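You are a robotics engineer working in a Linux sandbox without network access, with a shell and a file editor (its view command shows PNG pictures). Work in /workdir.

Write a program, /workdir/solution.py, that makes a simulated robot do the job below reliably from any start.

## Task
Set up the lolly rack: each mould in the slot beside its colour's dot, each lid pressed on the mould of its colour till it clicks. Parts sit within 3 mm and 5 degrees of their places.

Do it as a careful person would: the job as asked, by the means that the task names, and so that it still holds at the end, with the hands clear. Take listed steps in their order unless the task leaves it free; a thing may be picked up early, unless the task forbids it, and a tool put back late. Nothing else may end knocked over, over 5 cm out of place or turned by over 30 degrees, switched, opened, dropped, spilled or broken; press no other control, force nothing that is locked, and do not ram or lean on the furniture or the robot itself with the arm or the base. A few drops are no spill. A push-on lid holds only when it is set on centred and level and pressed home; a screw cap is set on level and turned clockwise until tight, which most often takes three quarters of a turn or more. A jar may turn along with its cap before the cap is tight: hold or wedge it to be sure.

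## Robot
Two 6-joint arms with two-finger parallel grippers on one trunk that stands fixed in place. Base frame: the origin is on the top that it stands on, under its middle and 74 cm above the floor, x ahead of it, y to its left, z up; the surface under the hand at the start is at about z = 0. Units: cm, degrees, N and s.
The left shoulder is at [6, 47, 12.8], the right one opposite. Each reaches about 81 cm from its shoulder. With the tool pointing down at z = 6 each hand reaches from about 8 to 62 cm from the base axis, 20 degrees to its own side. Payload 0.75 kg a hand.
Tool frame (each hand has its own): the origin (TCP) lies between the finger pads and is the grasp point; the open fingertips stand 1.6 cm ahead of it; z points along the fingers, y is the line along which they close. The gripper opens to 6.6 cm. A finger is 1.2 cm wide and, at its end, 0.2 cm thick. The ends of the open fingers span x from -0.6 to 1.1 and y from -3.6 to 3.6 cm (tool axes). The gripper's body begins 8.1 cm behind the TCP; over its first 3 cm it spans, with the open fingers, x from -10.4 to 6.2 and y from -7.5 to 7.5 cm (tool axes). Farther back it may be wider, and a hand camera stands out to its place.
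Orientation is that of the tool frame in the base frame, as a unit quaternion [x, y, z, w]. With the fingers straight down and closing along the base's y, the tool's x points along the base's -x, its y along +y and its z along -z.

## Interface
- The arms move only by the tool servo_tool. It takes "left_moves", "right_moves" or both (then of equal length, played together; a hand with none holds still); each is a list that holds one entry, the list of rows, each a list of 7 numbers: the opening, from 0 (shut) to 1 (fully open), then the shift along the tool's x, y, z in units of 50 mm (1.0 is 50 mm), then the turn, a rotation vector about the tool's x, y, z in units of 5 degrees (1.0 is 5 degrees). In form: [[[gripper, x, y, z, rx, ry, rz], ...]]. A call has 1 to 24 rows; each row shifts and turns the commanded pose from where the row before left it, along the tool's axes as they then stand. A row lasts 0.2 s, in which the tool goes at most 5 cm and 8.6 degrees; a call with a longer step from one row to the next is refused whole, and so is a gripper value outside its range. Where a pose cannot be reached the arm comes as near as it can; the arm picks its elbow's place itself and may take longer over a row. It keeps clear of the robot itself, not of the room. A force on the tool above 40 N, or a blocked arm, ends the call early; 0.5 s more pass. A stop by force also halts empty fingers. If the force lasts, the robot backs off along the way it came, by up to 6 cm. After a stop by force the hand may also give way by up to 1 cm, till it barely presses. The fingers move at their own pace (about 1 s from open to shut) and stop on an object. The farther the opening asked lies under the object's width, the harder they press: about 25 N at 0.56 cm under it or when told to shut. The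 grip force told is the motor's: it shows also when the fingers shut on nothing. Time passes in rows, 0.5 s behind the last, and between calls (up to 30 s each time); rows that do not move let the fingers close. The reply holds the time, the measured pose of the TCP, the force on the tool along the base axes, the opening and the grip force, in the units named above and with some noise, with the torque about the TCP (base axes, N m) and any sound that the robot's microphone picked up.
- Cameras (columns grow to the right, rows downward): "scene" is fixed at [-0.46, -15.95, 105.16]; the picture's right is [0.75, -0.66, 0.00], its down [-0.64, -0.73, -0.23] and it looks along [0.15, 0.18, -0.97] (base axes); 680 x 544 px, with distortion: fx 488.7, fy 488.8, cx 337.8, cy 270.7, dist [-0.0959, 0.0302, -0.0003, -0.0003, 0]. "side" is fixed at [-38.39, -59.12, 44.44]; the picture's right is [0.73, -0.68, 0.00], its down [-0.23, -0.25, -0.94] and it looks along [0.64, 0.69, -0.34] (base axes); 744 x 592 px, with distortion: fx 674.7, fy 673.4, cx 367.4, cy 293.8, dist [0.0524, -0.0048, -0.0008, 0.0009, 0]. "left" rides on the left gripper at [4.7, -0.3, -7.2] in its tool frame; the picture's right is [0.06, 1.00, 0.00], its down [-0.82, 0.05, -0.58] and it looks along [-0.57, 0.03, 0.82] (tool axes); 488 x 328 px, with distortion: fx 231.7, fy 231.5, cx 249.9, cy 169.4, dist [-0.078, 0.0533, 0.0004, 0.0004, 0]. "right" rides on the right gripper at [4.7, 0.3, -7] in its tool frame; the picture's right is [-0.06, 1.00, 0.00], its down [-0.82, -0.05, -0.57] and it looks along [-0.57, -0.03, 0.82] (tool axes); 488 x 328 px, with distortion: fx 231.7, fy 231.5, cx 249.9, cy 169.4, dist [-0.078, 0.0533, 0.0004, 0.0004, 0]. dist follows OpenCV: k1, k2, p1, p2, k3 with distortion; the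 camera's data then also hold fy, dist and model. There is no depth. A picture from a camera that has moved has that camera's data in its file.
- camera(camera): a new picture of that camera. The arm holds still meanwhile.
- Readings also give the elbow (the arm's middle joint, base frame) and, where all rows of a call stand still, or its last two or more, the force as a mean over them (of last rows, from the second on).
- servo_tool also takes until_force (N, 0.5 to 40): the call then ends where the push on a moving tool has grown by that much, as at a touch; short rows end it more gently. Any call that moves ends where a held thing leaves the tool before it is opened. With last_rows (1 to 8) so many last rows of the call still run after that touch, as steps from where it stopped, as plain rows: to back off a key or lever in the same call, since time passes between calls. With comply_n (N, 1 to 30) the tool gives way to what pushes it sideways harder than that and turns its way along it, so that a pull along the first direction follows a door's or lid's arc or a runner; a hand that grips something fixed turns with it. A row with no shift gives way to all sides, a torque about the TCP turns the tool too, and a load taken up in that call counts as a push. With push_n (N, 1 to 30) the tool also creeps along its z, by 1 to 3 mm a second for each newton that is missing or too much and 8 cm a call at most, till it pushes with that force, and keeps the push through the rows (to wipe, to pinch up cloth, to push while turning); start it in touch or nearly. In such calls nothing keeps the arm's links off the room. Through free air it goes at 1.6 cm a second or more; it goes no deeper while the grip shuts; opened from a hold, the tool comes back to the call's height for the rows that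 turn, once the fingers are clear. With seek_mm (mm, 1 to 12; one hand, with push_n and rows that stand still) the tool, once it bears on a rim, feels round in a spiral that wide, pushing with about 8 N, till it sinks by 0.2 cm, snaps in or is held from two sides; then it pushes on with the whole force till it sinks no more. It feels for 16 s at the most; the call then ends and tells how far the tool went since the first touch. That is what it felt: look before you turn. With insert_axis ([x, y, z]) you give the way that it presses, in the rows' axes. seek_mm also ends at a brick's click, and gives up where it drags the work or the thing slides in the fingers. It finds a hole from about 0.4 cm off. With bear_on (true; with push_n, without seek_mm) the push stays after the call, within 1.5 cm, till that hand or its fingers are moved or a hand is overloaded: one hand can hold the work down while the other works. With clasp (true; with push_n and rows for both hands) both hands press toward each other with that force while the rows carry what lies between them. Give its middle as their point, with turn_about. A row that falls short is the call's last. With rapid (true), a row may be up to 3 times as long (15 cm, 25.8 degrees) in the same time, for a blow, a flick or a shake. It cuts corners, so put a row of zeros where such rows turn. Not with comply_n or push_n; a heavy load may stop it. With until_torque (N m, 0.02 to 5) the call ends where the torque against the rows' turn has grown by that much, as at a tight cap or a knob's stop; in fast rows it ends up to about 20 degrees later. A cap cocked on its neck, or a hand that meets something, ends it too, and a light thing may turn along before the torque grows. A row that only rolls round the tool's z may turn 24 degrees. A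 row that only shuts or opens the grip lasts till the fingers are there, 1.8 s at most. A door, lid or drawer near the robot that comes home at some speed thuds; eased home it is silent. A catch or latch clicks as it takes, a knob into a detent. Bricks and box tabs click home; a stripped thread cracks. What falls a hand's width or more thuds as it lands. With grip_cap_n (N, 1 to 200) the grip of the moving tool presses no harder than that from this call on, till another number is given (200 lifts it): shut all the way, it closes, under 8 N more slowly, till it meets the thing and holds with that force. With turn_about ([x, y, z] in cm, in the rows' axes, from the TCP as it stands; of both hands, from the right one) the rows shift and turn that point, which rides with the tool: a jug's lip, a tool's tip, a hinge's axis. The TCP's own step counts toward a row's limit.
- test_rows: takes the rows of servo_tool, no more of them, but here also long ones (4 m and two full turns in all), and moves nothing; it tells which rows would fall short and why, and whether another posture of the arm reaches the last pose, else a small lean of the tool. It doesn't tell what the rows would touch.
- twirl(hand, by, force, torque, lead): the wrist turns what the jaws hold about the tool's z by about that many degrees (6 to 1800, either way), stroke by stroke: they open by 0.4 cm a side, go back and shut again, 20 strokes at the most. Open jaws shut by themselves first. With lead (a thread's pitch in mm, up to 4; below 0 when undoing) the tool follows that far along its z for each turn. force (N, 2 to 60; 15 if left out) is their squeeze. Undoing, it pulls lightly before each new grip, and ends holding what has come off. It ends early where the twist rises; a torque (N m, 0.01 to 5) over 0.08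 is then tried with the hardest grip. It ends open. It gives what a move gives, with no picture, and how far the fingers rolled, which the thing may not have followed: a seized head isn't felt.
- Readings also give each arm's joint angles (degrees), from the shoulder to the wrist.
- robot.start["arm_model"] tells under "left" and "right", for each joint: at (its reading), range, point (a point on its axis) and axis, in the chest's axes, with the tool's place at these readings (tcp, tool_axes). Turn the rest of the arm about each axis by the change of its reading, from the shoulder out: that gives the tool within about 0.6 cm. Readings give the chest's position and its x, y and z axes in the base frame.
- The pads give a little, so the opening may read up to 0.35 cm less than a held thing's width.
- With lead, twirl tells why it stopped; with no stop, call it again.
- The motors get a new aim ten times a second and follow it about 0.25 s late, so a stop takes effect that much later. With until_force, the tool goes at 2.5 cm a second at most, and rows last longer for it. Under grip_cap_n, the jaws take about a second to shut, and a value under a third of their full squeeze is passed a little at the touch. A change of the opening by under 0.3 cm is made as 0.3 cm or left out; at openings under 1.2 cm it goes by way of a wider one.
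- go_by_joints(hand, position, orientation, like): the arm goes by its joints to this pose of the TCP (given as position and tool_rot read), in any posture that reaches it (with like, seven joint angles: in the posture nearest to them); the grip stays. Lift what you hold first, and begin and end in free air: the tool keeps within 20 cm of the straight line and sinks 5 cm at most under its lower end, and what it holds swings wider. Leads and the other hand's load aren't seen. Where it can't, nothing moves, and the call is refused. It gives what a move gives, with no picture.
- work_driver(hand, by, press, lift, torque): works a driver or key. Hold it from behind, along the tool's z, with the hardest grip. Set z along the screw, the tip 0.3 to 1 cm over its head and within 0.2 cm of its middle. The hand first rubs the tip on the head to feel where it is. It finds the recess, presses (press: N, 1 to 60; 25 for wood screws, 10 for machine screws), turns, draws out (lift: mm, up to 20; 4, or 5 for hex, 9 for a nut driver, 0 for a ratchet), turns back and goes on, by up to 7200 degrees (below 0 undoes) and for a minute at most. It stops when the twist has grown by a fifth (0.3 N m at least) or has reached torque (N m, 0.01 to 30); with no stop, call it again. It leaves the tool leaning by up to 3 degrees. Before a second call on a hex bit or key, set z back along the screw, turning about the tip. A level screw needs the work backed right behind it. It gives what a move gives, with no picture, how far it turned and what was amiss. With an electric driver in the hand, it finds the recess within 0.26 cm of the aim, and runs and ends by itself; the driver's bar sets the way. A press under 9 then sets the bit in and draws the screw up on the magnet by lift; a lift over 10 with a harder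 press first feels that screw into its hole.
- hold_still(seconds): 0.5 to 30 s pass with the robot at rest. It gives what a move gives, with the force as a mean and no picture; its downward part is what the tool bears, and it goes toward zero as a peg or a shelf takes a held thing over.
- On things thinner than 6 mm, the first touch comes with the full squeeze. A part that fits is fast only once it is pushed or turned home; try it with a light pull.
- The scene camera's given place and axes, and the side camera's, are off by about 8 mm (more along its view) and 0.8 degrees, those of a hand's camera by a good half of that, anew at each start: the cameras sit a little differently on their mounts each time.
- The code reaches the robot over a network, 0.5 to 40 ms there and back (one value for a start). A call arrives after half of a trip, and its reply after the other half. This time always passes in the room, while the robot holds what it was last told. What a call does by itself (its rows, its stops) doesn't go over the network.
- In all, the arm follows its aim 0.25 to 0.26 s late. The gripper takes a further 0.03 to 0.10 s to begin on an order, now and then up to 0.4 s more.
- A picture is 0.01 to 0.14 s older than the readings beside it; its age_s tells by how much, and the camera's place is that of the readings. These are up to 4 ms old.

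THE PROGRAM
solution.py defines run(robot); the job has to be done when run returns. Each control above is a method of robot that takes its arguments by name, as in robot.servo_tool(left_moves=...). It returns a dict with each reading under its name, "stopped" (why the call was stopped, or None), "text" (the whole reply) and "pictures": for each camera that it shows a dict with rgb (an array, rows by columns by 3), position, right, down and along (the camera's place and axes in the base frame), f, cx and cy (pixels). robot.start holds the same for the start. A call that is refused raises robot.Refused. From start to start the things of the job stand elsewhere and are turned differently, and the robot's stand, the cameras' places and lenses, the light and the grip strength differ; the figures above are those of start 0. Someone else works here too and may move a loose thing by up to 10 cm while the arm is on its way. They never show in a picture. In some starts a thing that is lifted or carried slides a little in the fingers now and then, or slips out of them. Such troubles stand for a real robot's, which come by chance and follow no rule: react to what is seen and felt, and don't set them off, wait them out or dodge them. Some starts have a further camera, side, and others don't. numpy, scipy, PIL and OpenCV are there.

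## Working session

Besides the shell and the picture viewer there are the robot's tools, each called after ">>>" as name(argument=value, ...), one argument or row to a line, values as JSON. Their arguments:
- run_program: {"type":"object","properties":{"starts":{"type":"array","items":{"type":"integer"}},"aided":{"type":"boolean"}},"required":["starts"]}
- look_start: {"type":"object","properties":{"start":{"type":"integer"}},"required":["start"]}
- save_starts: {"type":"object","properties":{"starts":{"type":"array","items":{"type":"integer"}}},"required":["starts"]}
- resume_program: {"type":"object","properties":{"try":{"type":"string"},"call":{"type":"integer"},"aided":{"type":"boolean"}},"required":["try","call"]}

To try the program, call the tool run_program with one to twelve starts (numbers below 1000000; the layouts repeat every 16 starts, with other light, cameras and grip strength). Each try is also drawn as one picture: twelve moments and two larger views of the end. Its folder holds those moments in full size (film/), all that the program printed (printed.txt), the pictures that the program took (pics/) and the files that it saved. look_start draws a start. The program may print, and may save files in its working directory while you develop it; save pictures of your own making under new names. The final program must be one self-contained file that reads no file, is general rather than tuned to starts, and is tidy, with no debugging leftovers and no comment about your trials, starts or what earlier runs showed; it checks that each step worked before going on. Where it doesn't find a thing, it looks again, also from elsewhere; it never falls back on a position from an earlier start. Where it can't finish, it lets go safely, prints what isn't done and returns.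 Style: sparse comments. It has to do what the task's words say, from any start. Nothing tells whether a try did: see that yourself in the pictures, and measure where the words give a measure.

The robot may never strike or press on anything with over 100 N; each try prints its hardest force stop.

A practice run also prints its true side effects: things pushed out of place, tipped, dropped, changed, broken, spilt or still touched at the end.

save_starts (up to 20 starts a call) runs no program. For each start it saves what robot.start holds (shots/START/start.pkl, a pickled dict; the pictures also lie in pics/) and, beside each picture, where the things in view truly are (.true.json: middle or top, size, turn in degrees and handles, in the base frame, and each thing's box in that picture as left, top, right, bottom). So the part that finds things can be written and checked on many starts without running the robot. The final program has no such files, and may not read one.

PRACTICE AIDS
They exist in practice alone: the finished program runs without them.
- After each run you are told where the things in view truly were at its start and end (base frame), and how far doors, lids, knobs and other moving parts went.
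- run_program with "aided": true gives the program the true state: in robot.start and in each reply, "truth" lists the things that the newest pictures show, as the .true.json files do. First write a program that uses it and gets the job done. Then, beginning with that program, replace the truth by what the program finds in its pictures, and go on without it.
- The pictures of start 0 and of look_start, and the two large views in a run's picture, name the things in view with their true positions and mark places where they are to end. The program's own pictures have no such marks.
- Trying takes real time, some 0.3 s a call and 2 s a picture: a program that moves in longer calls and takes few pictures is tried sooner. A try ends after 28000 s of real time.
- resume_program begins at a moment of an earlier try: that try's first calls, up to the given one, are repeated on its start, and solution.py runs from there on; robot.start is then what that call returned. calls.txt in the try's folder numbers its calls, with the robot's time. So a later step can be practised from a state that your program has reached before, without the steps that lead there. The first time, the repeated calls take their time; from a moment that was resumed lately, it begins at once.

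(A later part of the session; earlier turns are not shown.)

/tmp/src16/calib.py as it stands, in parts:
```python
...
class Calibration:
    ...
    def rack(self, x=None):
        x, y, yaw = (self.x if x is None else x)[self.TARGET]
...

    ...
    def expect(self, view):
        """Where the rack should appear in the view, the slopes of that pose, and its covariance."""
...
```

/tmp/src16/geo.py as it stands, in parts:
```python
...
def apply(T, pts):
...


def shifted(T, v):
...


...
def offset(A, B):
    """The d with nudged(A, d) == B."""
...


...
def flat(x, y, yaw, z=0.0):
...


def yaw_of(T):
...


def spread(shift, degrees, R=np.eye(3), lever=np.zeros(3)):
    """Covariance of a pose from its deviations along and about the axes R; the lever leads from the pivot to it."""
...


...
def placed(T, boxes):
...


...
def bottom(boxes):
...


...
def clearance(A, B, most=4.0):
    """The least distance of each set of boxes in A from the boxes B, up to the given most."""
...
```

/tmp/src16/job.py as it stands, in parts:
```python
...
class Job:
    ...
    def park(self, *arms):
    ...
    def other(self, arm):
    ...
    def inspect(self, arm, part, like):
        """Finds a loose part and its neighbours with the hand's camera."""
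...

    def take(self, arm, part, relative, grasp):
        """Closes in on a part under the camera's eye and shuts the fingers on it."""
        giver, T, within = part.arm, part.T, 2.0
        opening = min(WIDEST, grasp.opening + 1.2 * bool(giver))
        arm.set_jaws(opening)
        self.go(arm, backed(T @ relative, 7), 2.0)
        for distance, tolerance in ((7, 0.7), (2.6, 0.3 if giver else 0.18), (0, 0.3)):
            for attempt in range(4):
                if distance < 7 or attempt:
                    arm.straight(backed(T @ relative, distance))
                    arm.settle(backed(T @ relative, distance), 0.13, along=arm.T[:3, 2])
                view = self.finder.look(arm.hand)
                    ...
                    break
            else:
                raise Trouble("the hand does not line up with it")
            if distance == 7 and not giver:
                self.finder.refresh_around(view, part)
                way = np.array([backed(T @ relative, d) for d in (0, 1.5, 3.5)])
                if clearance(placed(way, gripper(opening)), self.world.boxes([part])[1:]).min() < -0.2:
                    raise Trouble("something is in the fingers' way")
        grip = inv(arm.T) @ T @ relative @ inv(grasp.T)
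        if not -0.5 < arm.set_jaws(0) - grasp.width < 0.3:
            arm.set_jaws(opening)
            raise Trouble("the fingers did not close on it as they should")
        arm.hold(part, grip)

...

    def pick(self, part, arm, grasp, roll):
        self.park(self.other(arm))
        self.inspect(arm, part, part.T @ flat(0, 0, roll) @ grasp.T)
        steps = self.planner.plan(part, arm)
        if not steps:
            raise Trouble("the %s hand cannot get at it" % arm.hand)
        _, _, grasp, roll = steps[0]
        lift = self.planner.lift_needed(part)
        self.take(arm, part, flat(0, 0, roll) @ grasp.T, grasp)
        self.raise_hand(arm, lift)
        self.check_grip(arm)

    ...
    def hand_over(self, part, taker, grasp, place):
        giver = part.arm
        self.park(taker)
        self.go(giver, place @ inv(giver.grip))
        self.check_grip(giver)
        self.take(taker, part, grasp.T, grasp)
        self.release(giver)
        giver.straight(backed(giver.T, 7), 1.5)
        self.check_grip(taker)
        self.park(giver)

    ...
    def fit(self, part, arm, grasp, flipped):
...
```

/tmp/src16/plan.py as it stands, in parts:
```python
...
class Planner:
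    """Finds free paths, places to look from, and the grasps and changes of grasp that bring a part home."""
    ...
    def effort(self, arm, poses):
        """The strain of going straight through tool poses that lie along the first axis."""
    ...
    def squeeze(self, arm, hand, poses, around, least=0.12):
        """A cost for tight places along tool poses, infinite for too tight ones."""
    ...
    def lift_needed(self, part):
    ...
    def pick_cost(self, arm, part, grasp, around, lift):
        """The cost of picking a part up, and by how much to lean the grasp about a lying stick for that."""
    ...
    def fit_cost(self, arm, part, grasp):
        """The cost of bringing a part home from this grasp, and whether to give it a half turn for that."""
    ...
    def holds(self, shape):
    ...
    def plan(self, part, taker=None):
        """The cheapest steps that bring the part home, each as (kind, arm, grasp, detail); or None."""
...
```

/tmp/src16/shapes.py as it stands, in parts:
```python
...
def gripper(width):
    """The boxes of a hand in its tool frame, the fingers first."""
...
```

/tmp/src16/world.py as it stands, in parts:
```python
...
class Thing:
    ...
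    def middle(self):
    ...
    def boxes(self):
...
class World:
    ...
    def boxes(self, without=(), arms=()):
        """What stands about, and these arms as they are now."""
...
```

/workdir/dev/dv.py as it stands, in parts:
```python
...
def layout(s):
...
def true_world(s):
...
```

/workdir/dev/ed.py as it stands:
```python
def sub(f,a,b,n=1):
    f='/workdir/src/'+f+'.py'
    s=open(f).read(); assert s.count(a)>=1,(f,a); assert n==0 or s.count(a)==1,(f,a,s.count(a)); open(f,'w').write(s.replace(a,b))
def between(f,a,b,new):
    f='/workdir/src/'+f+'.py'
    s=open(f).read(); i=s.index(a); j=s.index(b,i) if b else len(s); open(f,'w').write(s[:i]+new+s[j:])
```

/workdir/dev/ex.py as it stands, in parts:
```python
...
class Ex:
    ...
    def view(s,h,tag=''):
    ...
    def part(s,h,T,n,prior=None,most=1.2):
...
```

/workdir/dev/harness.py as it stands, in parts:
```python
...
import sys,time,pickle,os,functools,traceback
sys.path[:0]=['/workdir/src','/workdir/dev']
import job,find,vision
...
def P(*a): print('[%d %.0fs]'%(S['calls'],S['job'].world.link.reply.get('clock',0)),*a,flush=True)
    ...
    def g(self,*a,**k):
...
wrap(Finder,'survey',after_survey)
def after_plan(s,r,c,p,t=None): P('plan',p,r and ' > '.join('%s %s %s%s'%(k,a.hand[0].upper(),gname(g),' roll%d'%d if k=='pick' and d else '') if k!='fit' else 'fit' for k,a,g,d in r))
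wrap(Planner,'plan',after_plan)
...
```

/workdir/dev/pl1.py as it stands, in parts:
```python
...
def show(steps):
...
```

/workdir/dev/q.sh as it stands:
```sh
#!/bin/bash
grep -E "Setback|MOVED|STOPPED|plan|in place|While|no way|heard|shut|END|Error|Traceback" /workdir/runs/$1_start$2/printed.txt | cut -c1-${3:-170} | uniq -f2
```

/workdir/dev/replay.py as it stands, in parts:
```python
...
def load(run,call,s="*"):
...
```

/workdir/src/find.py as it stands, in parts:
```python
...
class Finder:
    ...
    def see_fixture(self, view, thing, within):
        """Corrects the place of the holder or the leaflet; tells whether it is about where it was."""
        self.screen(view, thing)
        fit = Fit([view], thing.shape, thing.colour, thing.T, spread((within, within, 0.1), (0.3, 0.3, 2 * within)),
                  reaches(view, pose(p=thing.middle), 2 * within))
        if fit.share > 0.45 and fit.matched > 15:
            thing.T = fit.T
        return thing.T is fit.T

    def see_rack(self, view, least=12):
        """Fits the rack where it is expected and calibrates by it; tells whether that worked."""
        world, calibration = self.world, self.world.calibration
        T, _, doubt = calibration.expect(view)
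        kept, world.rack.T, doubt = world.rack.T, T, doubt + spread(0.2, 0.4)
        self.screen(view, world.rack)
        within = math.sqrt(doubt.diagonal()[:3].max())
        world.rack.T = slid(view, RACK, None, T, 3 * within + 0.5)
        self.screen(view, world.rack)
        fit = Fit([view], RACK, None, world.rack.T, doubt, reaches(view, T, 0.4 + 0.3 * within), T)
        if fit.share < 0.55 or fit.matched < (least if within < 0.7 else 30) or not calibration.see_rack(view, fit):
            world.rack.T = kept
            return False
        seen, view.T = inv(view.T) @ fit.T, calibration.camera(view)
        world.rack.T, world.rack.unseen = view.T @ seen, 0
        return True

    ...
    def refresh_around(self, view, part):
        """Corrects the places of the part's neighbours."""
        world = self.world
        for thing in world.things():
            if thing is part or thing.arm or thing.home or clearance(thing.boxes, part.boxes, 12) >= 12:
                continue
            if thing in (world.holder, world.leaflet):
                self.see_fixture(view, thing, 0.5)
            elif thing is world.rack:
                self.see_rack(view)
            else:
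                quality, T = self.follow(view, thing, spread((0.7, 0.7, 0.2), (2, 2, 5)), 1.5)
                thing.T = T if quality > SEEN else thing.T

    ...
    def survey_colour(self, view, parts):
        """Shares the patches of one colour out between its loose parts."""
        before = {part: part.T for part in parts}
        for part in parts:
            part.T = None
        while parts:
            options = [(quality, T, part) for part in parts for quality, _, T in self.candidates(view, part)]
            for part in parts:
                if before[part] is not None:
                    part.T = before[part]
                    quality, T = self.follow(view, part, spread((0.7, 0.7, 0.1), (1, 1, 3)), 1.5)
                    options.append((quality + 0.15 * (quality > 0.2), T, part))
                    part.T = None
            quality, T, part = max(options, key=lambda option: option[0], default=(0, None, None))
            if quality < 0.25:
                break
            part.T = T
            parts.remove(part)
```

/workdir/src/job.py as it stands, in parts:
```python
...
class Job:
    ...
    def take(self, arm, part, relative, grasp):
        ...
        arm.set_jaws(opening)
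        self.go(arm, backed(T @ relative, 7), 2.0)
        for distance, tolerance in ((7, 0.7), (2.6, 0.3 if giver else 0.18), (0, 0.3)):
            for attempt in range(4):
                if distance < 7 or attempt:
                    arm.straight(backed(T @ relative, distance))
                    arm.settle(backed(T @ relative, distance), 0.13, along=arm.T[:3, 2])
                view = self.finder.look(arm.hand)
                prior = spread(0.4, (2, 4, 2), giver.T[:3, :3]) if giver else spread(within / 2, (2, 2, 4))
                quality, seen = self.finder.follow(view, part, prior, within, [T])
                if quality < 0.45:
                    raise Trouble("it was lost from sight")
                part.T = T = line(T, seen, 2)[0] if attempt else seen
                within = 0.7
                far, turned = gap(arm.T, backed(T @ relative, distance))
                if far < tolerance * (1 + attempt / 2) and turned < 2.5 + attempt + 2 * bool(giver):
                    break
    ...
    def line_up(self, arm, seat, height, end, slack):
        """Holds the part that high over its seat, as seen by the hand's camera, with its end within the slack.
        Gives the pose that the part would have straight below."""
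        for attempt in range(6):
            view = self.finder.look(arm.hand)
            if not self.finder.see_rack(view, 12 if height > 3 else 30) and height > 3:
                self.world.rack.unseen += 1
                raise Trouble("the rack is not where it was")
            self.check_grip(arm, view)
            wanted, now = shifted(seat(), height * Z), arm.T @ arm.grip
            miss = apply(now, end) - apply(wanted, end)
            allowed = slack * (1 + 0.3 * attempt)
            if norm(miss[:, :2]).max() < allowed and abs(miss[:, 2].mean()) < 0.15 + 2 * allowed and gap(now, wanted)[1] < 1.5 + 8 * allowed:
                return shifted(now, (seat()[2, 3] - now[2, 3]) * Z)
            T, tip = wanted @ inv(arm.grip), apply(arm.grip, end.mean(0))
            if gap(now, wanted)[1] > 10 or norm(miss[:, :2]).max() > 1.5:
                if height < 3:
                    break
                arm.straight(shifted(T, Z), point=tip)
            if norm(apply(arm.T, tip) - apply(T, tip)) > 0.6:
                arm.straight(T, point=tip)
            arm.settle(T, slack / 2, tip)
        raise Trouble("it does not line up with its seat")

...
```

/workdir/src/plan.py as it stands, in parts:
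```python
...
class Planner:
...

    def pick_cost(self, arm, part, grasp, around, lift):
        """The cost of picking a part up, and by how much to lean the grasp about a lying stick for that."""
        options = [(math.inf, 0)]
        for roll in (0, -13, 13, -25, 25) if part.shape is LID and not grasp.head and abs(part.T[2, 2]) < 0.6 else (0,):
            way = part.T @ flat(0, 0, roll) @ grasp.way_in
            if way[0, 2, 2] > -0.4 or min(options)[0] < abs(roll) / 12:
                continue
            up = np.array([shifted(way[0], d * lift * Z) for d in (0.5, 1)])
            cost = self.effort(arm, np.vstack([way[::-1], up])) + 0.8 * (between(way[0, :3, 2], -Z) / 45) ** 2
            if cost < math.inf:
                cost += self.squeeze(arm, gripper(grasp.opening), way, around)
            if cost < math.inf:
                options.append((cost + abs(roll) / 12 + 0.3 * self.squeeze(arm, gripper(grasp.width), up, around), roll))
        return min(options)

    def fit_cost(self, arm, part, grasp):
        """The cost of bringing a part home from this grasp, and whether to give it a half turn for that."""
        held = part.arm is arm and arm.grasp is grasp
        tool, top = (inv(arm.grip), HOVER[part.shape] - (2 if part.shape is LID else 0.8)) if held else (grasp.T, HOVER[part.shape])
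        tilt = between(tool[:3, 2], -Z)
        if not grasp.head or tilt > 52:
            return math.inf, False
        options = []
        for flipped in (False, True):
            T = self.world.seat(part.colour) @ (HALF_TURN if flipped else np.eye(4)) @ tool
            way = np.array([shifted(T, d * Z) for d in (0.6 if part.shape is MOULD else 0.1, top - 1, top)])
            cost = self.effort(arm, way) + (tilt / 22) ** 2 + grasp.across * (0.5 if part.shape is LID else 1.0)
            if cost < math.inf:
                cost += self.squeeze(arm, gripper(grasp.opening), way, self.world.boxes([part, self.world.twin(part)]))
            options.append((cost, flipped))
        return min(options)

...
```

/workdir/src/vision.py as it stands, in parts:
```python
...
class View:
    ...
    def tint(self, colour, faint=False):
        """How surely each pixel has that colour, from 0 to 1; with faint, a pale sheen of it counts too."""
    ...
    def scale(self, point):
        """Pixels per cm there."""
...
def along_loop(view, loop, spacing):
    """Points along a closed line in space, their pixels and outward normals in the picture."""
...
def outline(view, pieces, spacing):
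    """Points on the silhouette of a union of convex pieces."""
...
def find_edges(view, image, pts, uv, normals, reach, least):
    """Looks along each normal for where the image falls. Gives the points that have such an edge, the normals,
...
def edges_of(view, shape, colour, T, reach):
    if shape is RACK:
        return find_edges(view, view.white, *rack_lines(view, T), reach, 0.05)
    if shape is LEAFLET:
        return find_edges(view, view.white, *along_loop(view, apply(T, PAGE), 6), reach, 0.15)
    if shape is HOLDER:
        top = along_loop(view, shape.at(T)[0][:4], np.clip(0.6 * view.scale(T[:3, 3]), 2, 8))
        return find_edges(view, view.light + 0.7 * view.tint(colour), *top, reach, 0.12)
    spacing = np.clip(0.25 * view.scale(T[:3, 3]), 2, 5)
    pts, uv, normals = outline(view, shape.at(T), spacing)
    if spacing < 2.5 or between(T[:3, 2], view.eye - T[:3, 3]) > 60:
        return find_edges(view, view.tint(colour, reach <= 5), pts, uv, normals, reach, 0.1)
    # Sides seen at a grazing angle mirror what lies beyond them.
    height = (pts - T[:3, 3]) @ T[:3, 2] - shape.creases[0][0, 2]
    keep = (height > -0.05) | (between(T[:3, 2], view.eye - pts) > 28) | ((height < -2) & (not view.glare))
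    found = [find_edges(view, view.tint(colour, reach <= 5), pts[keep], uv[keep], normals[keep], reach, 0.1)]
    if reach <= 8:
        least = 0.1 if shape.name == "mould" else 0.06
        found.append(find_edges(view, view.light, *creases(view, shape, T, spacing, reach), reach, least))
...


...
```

```bash
cd /workdir/dev; cat > /tmp/e2.py <<'E'
import sys; sys.path.insert(0,'/workdir/dev')
from ed import *
sub('vision','''    if shape is HOLDER:
        top = along_loop(view, shape.at(T)[0][:4], np.clip(0.6 * view.scale(T[:3, 3]), 2, 8))
        return find_edges(view, view.light + 0.7 * view.tint(colour), *top, reach, 0.12)
    spacing = np.clip(0.25 * view.scale(T[:3, 3]), 2, 5)
    pts, uv, normals = outline(view, shape.at(T), spacing)
    if spacing < 2.5 or''','''    spacing = np.clip((0.6 if shape is HOLDER else 0.25) * view.scale(T[:3, 3]), 2, 8 if shape is HOLDER else 5)
    pts, uv, normals = outline(view, shape.at(T), spacing)
    if shape is HOLDER or spacing < 2.5 or''')
sub('find','''        if fit.share > 0.45 and fit.matched > 15:
            thing.T''','''        if fit.share > 0.45 and fit.matched > 15 and (view.name == "scene" or gap(fit.T, thing.T)[0] < 1.6 * within):
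            thing.T''')
# firm resting tilts
sub('find','spread((0.7, 0.7, 0.2), (2, 2, 5))','spread((0.7, 0.7, 0.2), (0.3, 0.3, 5))')
sub('find','spread((0.7, 0.7, 0.1), (1, 1, 3))','spread((0.7, 0.7, 0.03), (0.1, 0.1, 3))')
sub('job','spread(within / 2, (2, 2, 4))','spread(within / 2, (0.3, 0.3, 4))')
# rack out of view
sub('find','''            world.rack.T = kept
            return False''','''            world.rack.T, world.rack.unseen = kept, int(fit.looked > 30 and fit.share < 0.55)
            return False''')
sub('job','''            if not self.finder.see_rack(view, 12 if height > 3 else 30) and height > 3:
                self.world.rack.unseen += 1
''','''            if not self.finder.see_rack(view, 12 if height > 3 else 30) and height > 3 and self.world.rack.unseen:
''')
E
python3 /tmp/e2.py; python3 ho1.py | tail -1; cat > rk4.py <<'E'
import sys
if len(sys.argv)>1:
    sys.path.insert(0,sys.argv[1]); import job
from replay import *
import find
np.set_printoptions(suppress=True,linewidth=200,precision=2)
LF={}
_i=Fit.__init__
def fi(s,*a,**k): _i(s,*a,**k); LF['f']=s
Fit.__init__=fi
for s,cs in ((22,(549,553,587,618)),(24,(387,391,418,429,441)),(12,(545,))):
    for c in cs:
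        try: J,W,v=load(16,c,s)
        except Exception: continue
        e=W.calibration.expect(v)[0]; r=J.finder.see_rack(v); f=LF['f']; o=offset(e,f.T)
        print(s,c,r,'%.2f'%f.share,f.matched,o[:3],np.degrees(o[3:]),W.rack.unseen)
E
python3 rk4.py
```

```text
[0.24 0.12] [0.55 0.5 ]
22 549 True 1.00 76 [0.04 0.   0.02] [ 0.33  0.27 -0.15] 0
22 553 True 0.85 70 [-0.06  0.15  0.1 ] [-0.08  0.07 -0.03] 0
22 587 True 0.88 70 [-0.07  0.08  0.05] [ 0.01  0.07 -0.05] 0
22 618 True 0.88 74 [-0.08  0.08  0.03] [ 0.04  0.12 -0.08] 0
24 387 True 1.00 38 [ 0.06  0.06 -0.01] [0.01 0.03 0.09] 0
24 391 True 0.81 46 [-0.01  0.17  0.14] [ 0.09 -0.14  0.05] 0
24 418 False 0.00 0 [0. 0. 0.] [0. 0. 0.] 0
24 429 False 1.00 3 [ 0.01  0.06 -0.04] [0.02 0.03 0.08] 0
24 441 False 1.00 8 [-0.02  0.06 -0.04] [0.03 0.07 0.12] 0
```

```bash
cd /workdir/dev; cat > /tmp/e3.py <<'E'
import sys; sys.path.insert(0,'/workdir/dev')
from ed import *
sub('find','''            world.rack.T, world.rack.unseen = kept, int(fit.looked > 30 and fit.share < 0.55)
''','''            world.rack.T = kept
            world.rack.unseen += fit.looked > 30
''')
between('plan','    def pick_cost(','    def fit_cost(','''    def pick_cost(self, arm, part, grasp, around, lift):
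        """The cost of picking a part up. With it, by how much to lean the grasp about a lying lid's axis,
        and how much higher to grip so that the fingertips stay off the table."""
        lowest, hand = apply(part.T, part.shape.vertices)[:, 2].min(), gripper(grasp.opening)
        T, options = shifted(part.T, -lowest * (lowest < 1) * Z), [(math.inf, (0, 0))]
        for roll in (0, -13, 13, -25, 25, -36, 36) if part.shape is LID and abs(T[2, 2]) < 0.6 else (0,):
            way = T @ flat(0, 0, roll) @ grasp.way_in
            higher = max(0.0, 0.28 - bottom(placed(way[0], hand)))
            if way[0, 2, 2] > -0.4 or higher > 0.65 or min(options)[0] < abs(roll) / 12:
                continue
            way = shifted(way, higher * Z)
            up = np.array([shifted(way[0], d * lift * Z) for d in (0.5, 1)])
            cost = self.effort(arm, np.vstack([way[::-1], up])) + 0.8 * (between(way[0, :3, 2], -Z) / 45) ** 2
            if cost < math.inf:
                cost += self.squeeze(arm, hand, way, around) + abs(roll) / 12 + 4 * higher
            if cost < math.inf:
                options.append((cost + 0.3 * self.squeeze(arm, gripper(grasp.width), up, around), (roll, higher)))
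        return min(options)

''')
sub('job','''    def take(self, arm, part, relative, grasp):
        """Closes in on a part under the camera's eye and shuts the fingers on it."""
        giver, T, within = part.arm, part.T, 2.0
''','''    def take(self, arm, part, grasp, roll=0, higher=0.0):
        """Closes in on a part under the camera's eye and shuts the fingers on it."""
        giver, T, within = part.arm, part.T, 2.0
        relative = shifted(flat(0, 0, roll) @ grasp.T, higher * T[2, :3])
''')
sub('job','grip = inv(arm.T) @ T @ relative @ inv(grasp.T)','grip = inv(arm.T) @ T @ flat(0, 0, roll)')
sub('job','''    def pick(self, part, arm, grasp, roll):
        self.park(self.other(arm))
        self.inspect(arm, part, part.T @ flat(0, 0, roll) @ grasp.T)''','''    def pick(self, part, arm, grasp, manner):
        self.park(self.other(arm))
        self.inspect(arm, part, part.T @ flat(0, 0, manner[0]) @ grasp.T)''')
sub('job','''        _, _, grasp, roll = steps[0]
        lift = self.planner.lift_needed(part)
        self.take(arm, part, flat(0, 0, roll) @ grasp.T, grasp)''','''        _, _, grasp, manner = steps[0]
        lift = self.planner.lift_needed(part)
        self.take(arm, part, grasp, *manner)''')
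sub('job','self.take(taker, part, grasp.T, grasp)','self.take(taker, part, grasp)')
E
python3 /tmp/e3.py; sed -i "s/' roll%d'%d if k=='pick' and d else ''/' roll%d+%.1f'%d if k=='pick' and any(d) else ''/" harness.py pl1.py
cat > pl4.py <<'E'
from dv import *
rng=np.random.default_rng(int(sys.argv[1])); bad=[]; n=0; from collections import Counter; C=Counter()
for s in range(16):
    W=true_world(s); P=Planner(W); p=W.lids['red']
    for m in W.moulds.values(): m.home=True
    for c in ('blue','green','yellow'): W.lids[c].home=True
    k=0
    while k<25:
        T=flat(rng.uniform(10,52),rng.uniform(-50,-8),rng.uniform(0,360))@RESTS[LID][0][0]; p.T=T
        cl=clearance(p.boxes,np.vstack([W.boxes([p])[1:],W.arms['right'].kin.base]),9)
        ch=clearance(p.boxes,np.vstack([W.holder.boxes,W.rack.boxes]),9)
        if cl<0.7 or ch>3 or clearance(p.boxes,W.arms['right'].kin.base,9)<4: continue
        k+=1; n+=1
        around=W.boxes([p]); pk=[(P.pick_cost(a,p,g,around,2.5),g) for a,g in P.holds(LID)]
        (c,d),g=min(pk,key=lambda x:x[0][0])
        C[(g.head,abs(d[0])) if c<1e9 else None]+=1
        if c>1e9: bad.append((s,p.middle[:2].round(),round(yaw_of(T)),[round(float(clearance(p.boxes,t.boxes,15)),1) for t in (W.holder,W.rack,W.leaflet)]))
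print(n,C); [print(b) for b in bad]
E
time python3 pl4.py 1; python3 -c "
from replay import *
for s,c,col in ((12,619,'green'),(4,624,'red'),(4,606,'red'),(4,591,'red')):
    J,W,v=load(16,c,s); st=J.planner.plan(W.lids[col]); print(show(st),st and st[0][3])
"
```

```text
400 Counter({(False, 0): 321, (True, 0): 54, (False, 13): 19, (False, 25): 3, (True, 13): 2, (False, 36): 1})
pick R Hx90 > hand over L Ty-90 > hand over R Hy-7 > fit (0, np.float64(0.019110627594286167))
pick R Hx75 > hand over L Ty120 > hand over R Hy-36 > fit (0, 0.0)
pick L Hx60 > hand over R Ty90 > hand over L Hy-7 > fit (0, np.float64(0.06734341600585914))
pick L Hx60 > hand over R Ty90 > hand over L Hy-7 > fit (0, np.float64(0.11144570831923362))
real	1m9.875s
user	1m9.978s
sys	0m0.092s
```

```bash
cd /workdir/dev; cat > pl5.py <<'E'
from dv import *
rng=np.random.default_rng(3)
R=np.array([[*layout(s)['lolly rack']['centre'][:2],layout(s)['lolly rack']['yaw']] for s in range(16)]); print(R.T)
W=true_world(0); P=Planner(W); W.holder.T=None; out=[]
for k in range(60):
    W.rack.T=flat(rng.uniform(R[:,0].min()-2,R[:,0].max()+2),rng.uniform(-13,13),rng.uniform(0,180),8.2)
    W.leaflet.T=true_world(k%16).leaflet.T if k<16 else W.leaflet.T
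    if clearance(W.rack.boxes,W.leaflet.boxes)<2: continue
    res=[]
    for group in (W.moulds,W.lids):
      for c in COLOURS:
        for p in W.parts: p.T=None; p.home=p.shape is MOULD or group is W.lids
        p=group[c]; p.home=False
        res.append(min(P.fit_cost(a,p,g)[0] for a,g in P.holds(p.shape)))
    out.append(res)
    if max(res)>3: print(W.rack.T[:2,3],round(yaw_of(W.rack.T)),np.round(res,1))
print(len(out),np.mean(out,0))
E
time python3 pl5.py
```

```text
[[  30.2   25.5   30.3   24.    32.8   29.1   21.    25.5   24.1   25.6   25.4   28.1   26.9   18.4   24.7   25.9]
 [   3.4   -3.8    4.6    5.9    3.6   -4.2   -6.9    6.8  -10.9   17.6    2.6    1.9  -11.    -1.1  -15.4   -7.5]
 [ 112.   -13.    33.  -103.  -141.   112.     8.  -102.   175.   -15.   -30.   -16.   128.    74.  -178.   -50. ]]Traceback (most recent call last):
  File "/workdir/dev/pl5.py", line 8, in <module>
    if clearance(W.rack.boxes,W.leaflet.boxes)<2: continue
                              ^^^^^^^^^^^^^^^
  File "/workdir/src/world.py", line 27, in boxes
    return placed(self.T, self.shape.boxes)
  File "/workdir/src/geo.py", line 125, in placed
    T, boxes = np.asarray(T)[..., None, :, :], np.asarray(boxes)
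               ~~~~~~~~~~~~~^^^^^^^^^^^^^^^^^
IndexError: too many indices for array: array is 0-dimensional, but 2 were indexed

real	0m7.738s
user	0m7.852s
sys	0m0.096s
```

```bash
cd /workdir/dev; sed -i 's/^    W.leaflet.T=.*$/    W.leaflet.T=flat(rng.uniform(41,46),rng.uniform(-10,10),rng.uniform(-5,5))/; s/rng.uniform(-13,13)/rng.uniform(-18,18)/' pl5.py; time python3 pl5.py | tail -n +4
```

```text
50 [1.5  1.49 1.5  1.55 0.09 0.08 0.08 0.11]
real	0m51.032s
user	0m51.117s
sys	0m0.060s
```

```bash
cd /workdir; grep -H MOVED runs/01[456]*/printed.txt | sed 's/printed.txt//; s/runs.//' | cut -c1-130 | head -30; cat solution.py
```

```text
014_start3/:[488 758s]    !!MOVED yellow lid [39.6, 41.7, 2.7] at 487 -> [38.8, 43.7, 1.8] 162.0 103
014_start3/:[737 1126s]    !!MOVED yellow lid [39.9, -22.8, 2.5] at 736 -> [41.0, -24.1, 1.8] 44.0 103
015_start14/:[535 855s]    !!MOVED lolly rack [24.7, -15.3, 4.1] at 534 -> [30.7, 27.3, 4.9] -176.0 7
015_start14/:[535 855s]    !!MOVED red mould [29.0, -12.0, 5.0] at 534 -> [35.1, 30.8, 5.4] 4.0 7
015_start14/:[535 855s]    !!MOVED yellow mould [20.1, -12.4, 5.0] at 534 -> [26.1, 29.5, 6.0] -176.0 22
015_start14/:[535 855s]    !!MOVED green mould [29.2, -18.1, 5.0] at 534 -> [35.5, 24.8, 6.1] 4.0 7
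015_start14/:[535 855s]    !!MOVED blue mould [20.2, -18.6, 5.0] at 534 -> [26.3, 24.2, 6.1] -176.0 7
015_start14/:[535 855s]    !!MOVED green lid [29.2, -18.1, 8.9] at 534 -> [35.4, 25.3, 10.0] -177.0 7
015_start14/:[535 855s]    !!MOVED blue lid [20.2, -18.6, 8.9] at 534 -> [26.3, 24.7, 10.0] -176.0 7
015_start14/:[536 856s]    !!MOVED lolly rack [30.7, 27.3, 4.9] at 535 -> [30.7, 27.3, 4.4] -178.0 2
015_start14/:[536 856s]    !!MOVED green mould [35.5, 24.8, 6.1] at 535 -> [35.3, 24.6, 5.4] 2.0 2
015_start14/:[536 856s]    !!MOVED blue mould [26.3, 24.2, 6.1] at 535 -> [26.2, 24.2, 5.4] -178.0 2
015_start14/:[536 856s]    !!MOVED green lid [35.4, 25.3, 10.0] at 535 -> [35.3, 24.7, 9.3] -178.0 2
015_start14/:[536 856s]    !!MOVED blue lid [26.3, 24.7, 10.0] at 535 -> [26.2, 24.4, 9.3] -177.0 2
015_start14/:[538 859s]    !!MOVED lolly rack [30.6, 27.3, 4.3] at 537 -> [26.7, 27.2, 4.1] -179.0 0
015_start14/:[538 859s]    !!MOVED red mould [35.1, 30.5, 5.1] at 537 -> [31.3, 30.2, 5.0] 1.0 0
015_start14/:[538 859s]    !!MOVED yellow mould [26.0, 29.5, 5.7] at 537 -> [22.1, 30.2, 5.0] -179.0 1
015_start14/:[538 859s]    !!MOVED green mould [35.3, 24.6, 5.3] at 537 -> [31.4, 24.3, 5.0] 1.0 0
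015_start14/:[538 859s]    !!MOVED blue mould [26.2, 24.2, 5.3] at 537 -> [22.3, 24.1, 5.0] -179.0 0
015_start14/:[538 859s]    !!MOVED green lid [35.3, 24.7, 9.2] at 537 -> [31.4, 24.3, 8.9] -180.0 0
015_start14/:[538 859s]    !!MOVED blue lid [26.2, 24.3, 9.2] at 537 -> [22.3, 24.1, 8.9] -179.0 0
015_start14/:[541 866s]    !!MOVED lolly rack [26.7, 27.2, 4.1] at 540 -> [36.0, 39.4, 4.1] -92.0 0
015_start14/:[541 866s]    !!MOVED red mould [31.3, 30.3, 5.0] at 540 -> [33.2, 43.9, 5.0] 88.0 0
015_start14/:[541 866s]    !!MOVED yellow mould [22.1, 30.2, 5.0] at 540 -> [32.9, 34.8, 5.3] -92.0 3
015_start14/:[541 866s]    !!MOVED green mould [31.4, 24.3, 5.0] at 540 -> [39.1, 43.8, 5.0] 88.0 0
015_start14/:[541 866s]    !!MOVED blue mould [22.3, 24.1, 5.0] at 540 -> [38.9, 34.1, 6.1] -92.0 19
015_start14/:[541 866s]    !!MOVED green lid [31.4, 24.3, 8.9] at 540 -> [39.1, 43.8, 8.9] -92.0 0
015_start14/:[541 866s]    !!MOVED blue lid [22.3, 24.1, 8.9] at 540 -> [38.9, 35.3, 9.7] -92.0 19
015_start14/:[544 871s]    !!MOVED lolly rack [36.0, 39.4, 4.1] at 543 -> [28.9, 48.2, 4.9] -29.0 5
015_start14/:[544 871s]    !!MOVED red mould [33.2, 43.9, 5.0] at 543 -> [23.5, 47.7, 5.4] 150.0 5
import sys; sys.path[:0]=['/workdir/src','/workdir/dev']
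from harness import run
```

>>> run_program(
  starts=[33,35,42,43,36,44,37,38,40,32,46,47],
  aided=true,
)

```text
start 33: the program ran to its end; ended at 838 s after 535 calls; force stops 0; side effects: none; picture: runs/017_start33/film.png
truly, at the start (base frame, cm): lolly rack middle [25.5, -3.8, 4.1], turned -13.0 degrees; red mould middle [20.8, 26.6, 4.4], turned -155.0 degrees; yellow mould middle [36.2, 24.5, 4.4], turned 92.0 degrees; green mould middle [16.4, 20.2, 4.4], turned 165.0 degrees; blue mould middle [20.1, 39.1, 4.4], turned 50.0 degrees; red lid middle [42.4, -31.0, 6.8], turned -81.0 degrees; yellow lid middle [24.1, -37.7, 1.8], turned 149.0 degrees; green lid middle [48.7, -37.8, 1.8], turned -92.0 degrees; blue lid middle [35.0, -24.6, 1.8], turned 72.0 degrees; leaflet middle [52.1, 7.0, 13.3], turned -84.0 degrees; lid holder middle [39.5, -31.5, 3.4], turned -81.0 degrees
truly, at the end (base frame, cm): lolly rack middle [25.5, -3.8, 4.1], turned -13.0 degrees; red mould middle [20.4, -5.7, 5.0], turned -13.0 degrees; yellow mould middle [29.2, -7.6, 5.0], turned -13.0 degrees; green mould middle [21.9, 0.2, 5.0], turned 167.0 degrees; blue mould middle [30.5, -1.8, 5.0], turned 167.0 degrees; red lid middle [20.4, -5.7, 8.9], turned 167.0 degrees; yellow lid middle [29.2, -7.6, 8.9], turned -13.0 degrees; green lid middle [21.9, 0.2, 8.9], turned 166.0 degrees; blue lid middle [30.5, -1.8, 8.9], turned 167.0 degrees; lid holder middle [39.4, -31.5, 3.4], turned -81.0 degrees
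s Hy0 [ 0.04  0.07 -0.16  0.07 -2.34 -0.21] true [42.3, -31.1, 16.5] yaw -81.0 tilt 0
[510 800s] plan red lid fit
[512 806s]    rack right True share 1.00 n 104 moved [ 0.05  0.09  0.03 -0.02  0.03 -0.19]
[512 806s]    held red lid q 0.92 w 1.10 change [ 0.01  0.    0.01 -0.37  0.01  0.05] vs Hy0 [ 0.05  0.07 -0.16 -0.3  -2.34 -0.15] true [20.1, -5.8, 21.4] yaw 167.0 tilt 2
[514 808s]    rack right True share 0.97 n 90 moved [ 0.02 -0.02  0.   -0.11 -0.02 -0.29]
[514 808s]    held red lid q 0.86 w 1.10 change [-0.   -0.    0.    0.01  0.01  0.08] vs Hy0 [ 0.04  0.07 -0.15 -0.28 -2.33 -0.07] true [20.3, -5.8, 15.7] yaw 167.0 tilt 2
[515 810s]    down z 17.6 F [0.6 1.9 1.3] off [ 0.02 -0.    0.17  0.21 -0.15 -0.14]
[516 812s]    down z 16.7 F [-0.5  0.1 -0.4] off [ 0.01  0.09 -0.1   0.   -0.    0.19]
[517 814s]    down z 13.7 F [0.3 1.4 0.2] off [ 0.01  0.03 -0.14  0.02 -0.04  0.19]
[518 814s]    rack right True share 0.72 n 84 moved [ 0.04 -0.05 -0.02 -0.04 -0.04 -0.13]
[518 814s]    held red lid q 0.81 w 1.10 change [ 0.   -0.02 -0.    0.39  0.02  0.31] vs Hy0 [ 0.05  0.05 -0.16  0.12 -2.31  0.23] true [20.3, -5.6, 10.1] yaw 167.0 tilt 2
[519 816s]    down z 12.5 F [-0.8 -0.5  2.8] off [-0.01  0.03  0.01 -0.23  0.03 -0.12]
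[520 817s]    lean 5 F [0.17 0.89 4.25] off [ 0.01  0.06  0.01 -0.12  0.02 -0.12] h 0.32
[521 819s]    lean 9 F [1.32 3.38 8.69] off [ 0.02  0.04 -0.07  0.22 -0.04 -0.13] h 0.25
[522 820s]    lean 13 F [ 0.91  2.38 10.38] off [ 0.02  0.03 -0.01  0.22 -0.04 -0.13] h 0.24
[523 821s]    lean 17 F [ 0.91  1.82 11.68] off [ 0.01 -0.   -0.    0.11 -0.02 -0.13] h 0.24
[524 822s]    lean 21 F [ 0.72  1.7  12.38] off [ 0.   -0.03 -0.   -0.   -0.   -0.13] h 0.24
[525 824s]    lean 25 F [ 1.17  2.9  18.7 ] off [ 0.   -0.03 -0.03  0.22 -0.04 -0.13] h 0.21
[526 825s]    lean 29 F [ 1.05  3.62 18.95] off [ 0.   -0.05 -0.01  0.11 -0.02 -0.13] h 0.20
[527 826s]     heard: snap
[527 826s]    lean 33 F [ 0.68  3.18 17.23] off [-0.06 -0.06 -0.11 -0.   -0.   -0.13] h 0.09
[528 828s]    lean 0 F [-0.27  0.86  3.98] off [-0.01 -0.    0.02  0.12 -0.02  0.11] h 0.11
[531 831s]    rack right True share 0.87 n 101 moved [ 0.    0.02  0.01 -0.12  0.03 -0.09]
[531 831s]    see red lid q 0.81 [-0.02  0.05  0.12  0.02  0.57 -0.29] true [20.4, -5.7, 8.9] yaw 167.0 tilt 0
The red lid is in place.
[535 838s]    rack scene True share 0.99 n 175 moved [-0.02 -0.01  0.02  0.    0.01  0.1 ]
[535 838s] survey  
The rack is set up.
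[535 838s] END real 945s cpu 68s setbacks 0

start 35: the program ran to its end; ended at 709 s after 461 calls; force stops 0; side effects: none; picture: runs/017_start35/film.png
truly, at the start (base frame, cm): lolly rack middle [24.0, 5.9, 4.1], turned -103.0 degrees; red mould middle [28.3, 36.0, 4.4], turned -100.0 degrees; yellow mould middle [31.1, 24.1, 4.4], turned -26.0 degrees; green mould middle [22.5, 25.4, 4.4], turned -98.0 degrees; blue mould middle [20.2, 34.2, 4.4], turned 100.0 degrees; red lid middle [15.8, -26.1, 6.8], turned -89.0 degrees; yellow lid middle [18.9, -11.9, 1.8], turned 107.0 degrees; green lid middle [29.7, -20.4, 1.8], turned -108.0 degrees; blue lid middle [9.8, -26.2, 6.8], turned -89.0 degrees; leaflet middle [50.3, 9.1, 13.3], turned -81.0 degrees; lid holder middle [12.8, -26.1, 3.4], turned -89.0 degrees
truly, at the end (base frame, cm): lolly rack middle [24.0, 5.9, 4.1], turned -103.0 degrees; red mould middle [22.1, 11.1, 5.0], turned -103.0 degrees; yellow mould middle [20.0, 2.3, 5.0], turned -103.0 degrees; green mould middle [27.9, 9.7, 5.0], turned -103.0 degrees; blue mould middle [25.9, 0.8, 5.0], turned 77.0 degrees; red lid middle [22.1, 11.1, 8.9], turned -103.0 degrees; yellow lid middle [20.0, 2.3, 8.9], turned 77.0 degrees; green lid middle [27.9, 9.7, 8.9], turned 77.0 degrees; blue lid middle [25.9, 0.8, 8.9], turned -104.0 degrees; lid holder middle [12.8, -26.1, 3.4], turned -89.0 degrees
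d [-0.01 -0.02 -0.09 -0.18  0.03 -0.09]
[435 674s]    held red lid q 0.88 w 1.08 change [ 0.04  0.    0.49 -0.12 -0.    0.02] vs Hy21 [ 0.44  0.06  1.66 -0.02 -2.49  0.85] true [22.3, 11.7, 16.0] yaw -103.0 tilt 3
[438 678s]    settle 2 calls [0.17 0.04 1.03] -> [-0.03 -0.07  0.32  1.08  0.09  0.06]
[439 678s]    rack right True share 1.00 n 34 moved [-0.03 -0.02  0.01 -0.09 -0.08  0.02]
[439 678s]    held red lid q 0.89 w 1.08 change [-0.   -0.    0.   -0.07 -0.   -0.04] vs Hy21 [ 0.44  0.06  1.67 -0.09 -2.49  0.81] true [22.2, 11.0, 16.2] yaw -104.0 tilt 2
[440 680s]    down z 19.6 F [-0.8  0.8 -1.2] off [ 0.02  0.01 -0.06  0.06 -0.08 -0.08]
[441 682s]    down z 18.7 F [1.2 5.1 2.2] off [ 0.06 -0.   -0.22 -0.1  -0.07 -0.05]
[442 684s]    down z 15.7 F [-1.  -5.1 -2.4] off [ 0.22 -0.22 -0.09 -0.14 -0.1  -0.13]
[443 684s]    rack right False share 1.00 n 13 moved [-0.    0.03  0.05 -0.01 -0.07  0.04]
[443 684s]    held red lid q 0.85 w 1.08 change [-0.   -0.    0.01  0.06 -0.01  0.02] vs Hy21 [ 0.44  0.06  1.68 -0.03 -2.49  0.83] true [22.3, 11.0, 10.3] yaw -103.0 tilt 1
[445 687s]    settle 2 calls [ 0.2  -0.22  0.22] -> [-0.03  0.    0.13  0.1   0.17  0.19]
[446 687s]    rack right False share 1.00 n 13 moved [-0.01  0.05 -0.02 -0.02 -0.09  0.09]
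[446 687s]    held red lid q 0.86 w 1.08 change [ 0.   -0.    0.   -0.04 -0.01  0.  ] vs Hy21 [ 0.44  0.06  1.68 -0.07 -2.5   0.83] true [22.1, 11.2, 10.2] yaw -103.0 tilt 1
[447 690s]    down z 14.5 F [2.1 4.6 2.6] off [ 0.01 -0.   -0.15 -0.07  0.09  0.04]
[448 691s]    lean 5 F [0.54 2.68 2.79] off [-0.   -0.03 -0.05 -0.17  0.02 -0.05] h 0.10
[449 692s]    lean 9 F [1.13 3.31 5.73] off [ 0.01 -0.03  0.01 -0.17  0.03 -0.05] h 0.11
[450 694s]    lean 13 F [ 1.46  6.51 11.44] off [ 0.01 -0.05 -0.02 -0.07  0.09  0.05] h 0.09
[451 695s]    lean 17 F [ 0.58  2.31 11.46] off [-0.   -0.06 -0.   -0.07  0.09  0.05] h 0.09
[452 696s]     heard: snap
[452 696s]    lean 21 F [ 1.42  5.13 13.73] off [-0.03 -0.08 -0.11 -0.16  0.03 -0.13] h -0.02
[453 697s]    lean 0 F [-1.35 -4.18 -1.42] off [ 0.04 -0.03  0.23  0.07 -0.11  0.15] h 0.21
[456 700s]    rack right True share 1.00 n 56 moved [ 0.02  0.07 -0.   -0.15 -0.07 -0.05]
[456 700s]    see red lid q 0.76 [ 0.09  0.14  0.06 -1.05 -0.33 -0.11] true [22.1, 11.1, 8.9] yaw -103.0 tilt 0
The red lid is in place.
[461 708s]    rack scene True share 0.98 n 146 moved [0.   0.01 0.04 0.06 0.05 0.06]
[461 708s] survey  
The rack is set up.
[461 708s] END real 798s cpu 62s setbacks 1

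start 42: the program ran to its end; ended at 650 s after 420 calls; force stops 0; side effects: none; picture: runs/017_start42/film.png
truly, at the start (base frame, cm): lolly rack middle [25.4, 2.6, 4.1], turned -30.0 degrees; red mould middle [27.8, 31.8, 4.4], turned -58.0 degrees; yellow mould middle [37.0, 21.7, 4.4], turned -89.0 degrees; green mould middle [28.8, 19.8, 4.4], turned -178.0 degrees; blue mould middle [19.5, 31.2, 4.4], turned -164.0 degrees; red lid middle [39.4, -23.6, 6.6], turned -76.0 degrees; yellow lid middle [16.7, -30.4, 1.8], turned -149.0 degrees; green lid middle [39.5, -36.6, 1.8], turned 51.0 degrees; blue lid middle [32.1, -22.1, 6.7], turned -142.0 degrees; lid holder middle [30.9, -26.7, 3.4], turned -104.0 degrees; leaflet middle [55.2, 15.8, 13.3], turned -96.0 degrees
truly, at the end (base frame, cm): lolly rack middle [25.4, 2.6, 4.1], turned -30.0 degrees; red mould middle [20.0, 2.3, 5.0], turned -30.0 degrees; yellow mould middle [27.7, -2.3, 5.0], turned -30.0 degrees; green mould middle [22.9, 7.5, 5.0], turned 150.0 degrees; blue mould middle [30.7, 2.9, 5.0], turned 149.0 degrees; red lid middle [20.0, 2.3, 8.9], turned 150.0 degrees; yellow lid middle [27.7, -2.3, 8.9], turned 151.0 degrees; green lid middle [22.9, 7.5, 8.9], turned 150.0 degrees; blue lid middle [30.7, 2.9, 8.9], turned 150.0 degrees; lid holder middle [30.9, -26.7, 3.4], turned -104.0 degrees
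 1.06 change [ 0.04  0.03  0.6  -1.12 -0.02  0.4 ] vs Hy7 [ 0.06  0.04  0.5   0.37  0.37 -0.03] true [20.1, 2.2, 21.1] yaw 149.0 tilt 3
[397 621s]    settle 2 calls [-0.15 -0.13 -0.12] -> [-0.07 -0.07 -0.06 -0.05  0.03  0.16]
[398 621s]    rack left True share 1.00 n 70 moved [ 0.01 -0.06 -0.06 -0.01  0.    0.01]
[398 621s]    held red lid q 0.84 w 1.06 change [ 0.01  0.   -0.    0.02 -0.02  0.07] vs Hy7 [0.07 0.05 0.5  0.39 0.35 0.03] true [19.9, 2.2, 15.9] yaw 150.0 tilt 2
[399 623s]    down z 18.3 F [ 0.9 -2.8  0.9] off [-0.02 -0.1   0.2  -0.35 -0.03 -0.22]
[400 624s]    down z 17.4 F [-0.7  3.4 -1.2] off [-0.04 -0.01  0.24 -0.24  0.06  0.23]
[401 627s]    down z 14.4 F [ 0.2 -0.5  0.3] off [-0.19 -0.03 -0.02  0.02  0.02 -0.06]
[402 627s]    rack left True share 0.84 n 89 moved [-0.   -0.02 -0.03 -0.02  0.15  0.06]
[402 627s]    held red lid q 0.78 w 1.06 change [-0.   -0.    0.    0.01 -0.01  0.04] vs Hy7 [0.07 0.05 0.5  0.4  0.34 0.07] true [19.9, 2.2, 10.3] yaw 150.0 tilt 2
[404 630s]    settle 2 calls [-0.18 -0.06  0.24] -> [-0.   -0.05  0.09  0.12 -0.07 -0.09]
[405 630s]    rack left True share 0.88 n 89 moved [ 0.03  0.   -0.02 -0.    0.15  0.08]
[405 630s]    held red lid q 0.78 w 1.06 change [-0.01 -0.    0.01  0.07 -0.01 -0.03] vs Hy7 [0.06 0.05 0.51 0.46 0.33 0.04] true [20.0, 2.2, 10.2] yaw 150.0 tilt 2
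[406 632s]    down z 13.2 F [-0.4  1.4 -1. ] off [ 0.01 -0.07 -0.05 -0.14 -0.08 -0.04]
[407 633s]    lean 5 F [ 0.73 -1.5   1.34] off [-0.03 -0.05 -0.04  0.03  0.11 -0.04] h 0.21
[408 634s]    lean 9 F [ 0.61 -0.87  3.59] off [-0.04 -0.04 -0.06  0.03  0.11 -0.04] h 0.15
[409 636s]    lean 13 F [ 0.79 -1.62  8.03] off [-0.02 -0.01 -0.05  0.03  0.12 -0.04] h 0.10
[410 637s]    lean 17 F [ 0.87 -2.26  9.37] off [-0.03 -0.   -0.02  0.03  0.12 -0.04] h 0.08
[411 638s]    lean 21 F [ 1.57 -3.02 13.91] off [-0.02  0.01 -0.02  0.03  0.12 -0.04] h 0.06
[412 639s]     heard: snap
[412 639s]    lean 25 F [ 1.46 -3.43 12.88] off [-0.02  0.03 -0.05  0.01  0.12  0.18] h 0.01
[413 641s]    lean 0 F [-0.19  0.47  2.15] off [ 0.   -0.01  0.01  0.   -0.    0.  ] h 0.02
[416 644s]    rack left True share 0.99 n 78 moved [-0.01  0.   -0.03  0.05  0.17 -0.05]
[416 644s]    see red lid q 0.74 [-0.14 -0.01  0.07 -0.08  0.09  0.23] true [20.0, 2.3, 8.9] yaw 150.0 tilt 0
The red lid is in place.
[420 650s]    rack scene True share 0.99 n 144 moved [-0.05  0.02  0.03 -0.02 -0.02  0.05]
[420 650s] survey  
The rack is set up.
[420 650s] END real 722s cpu 60s setbacks 1

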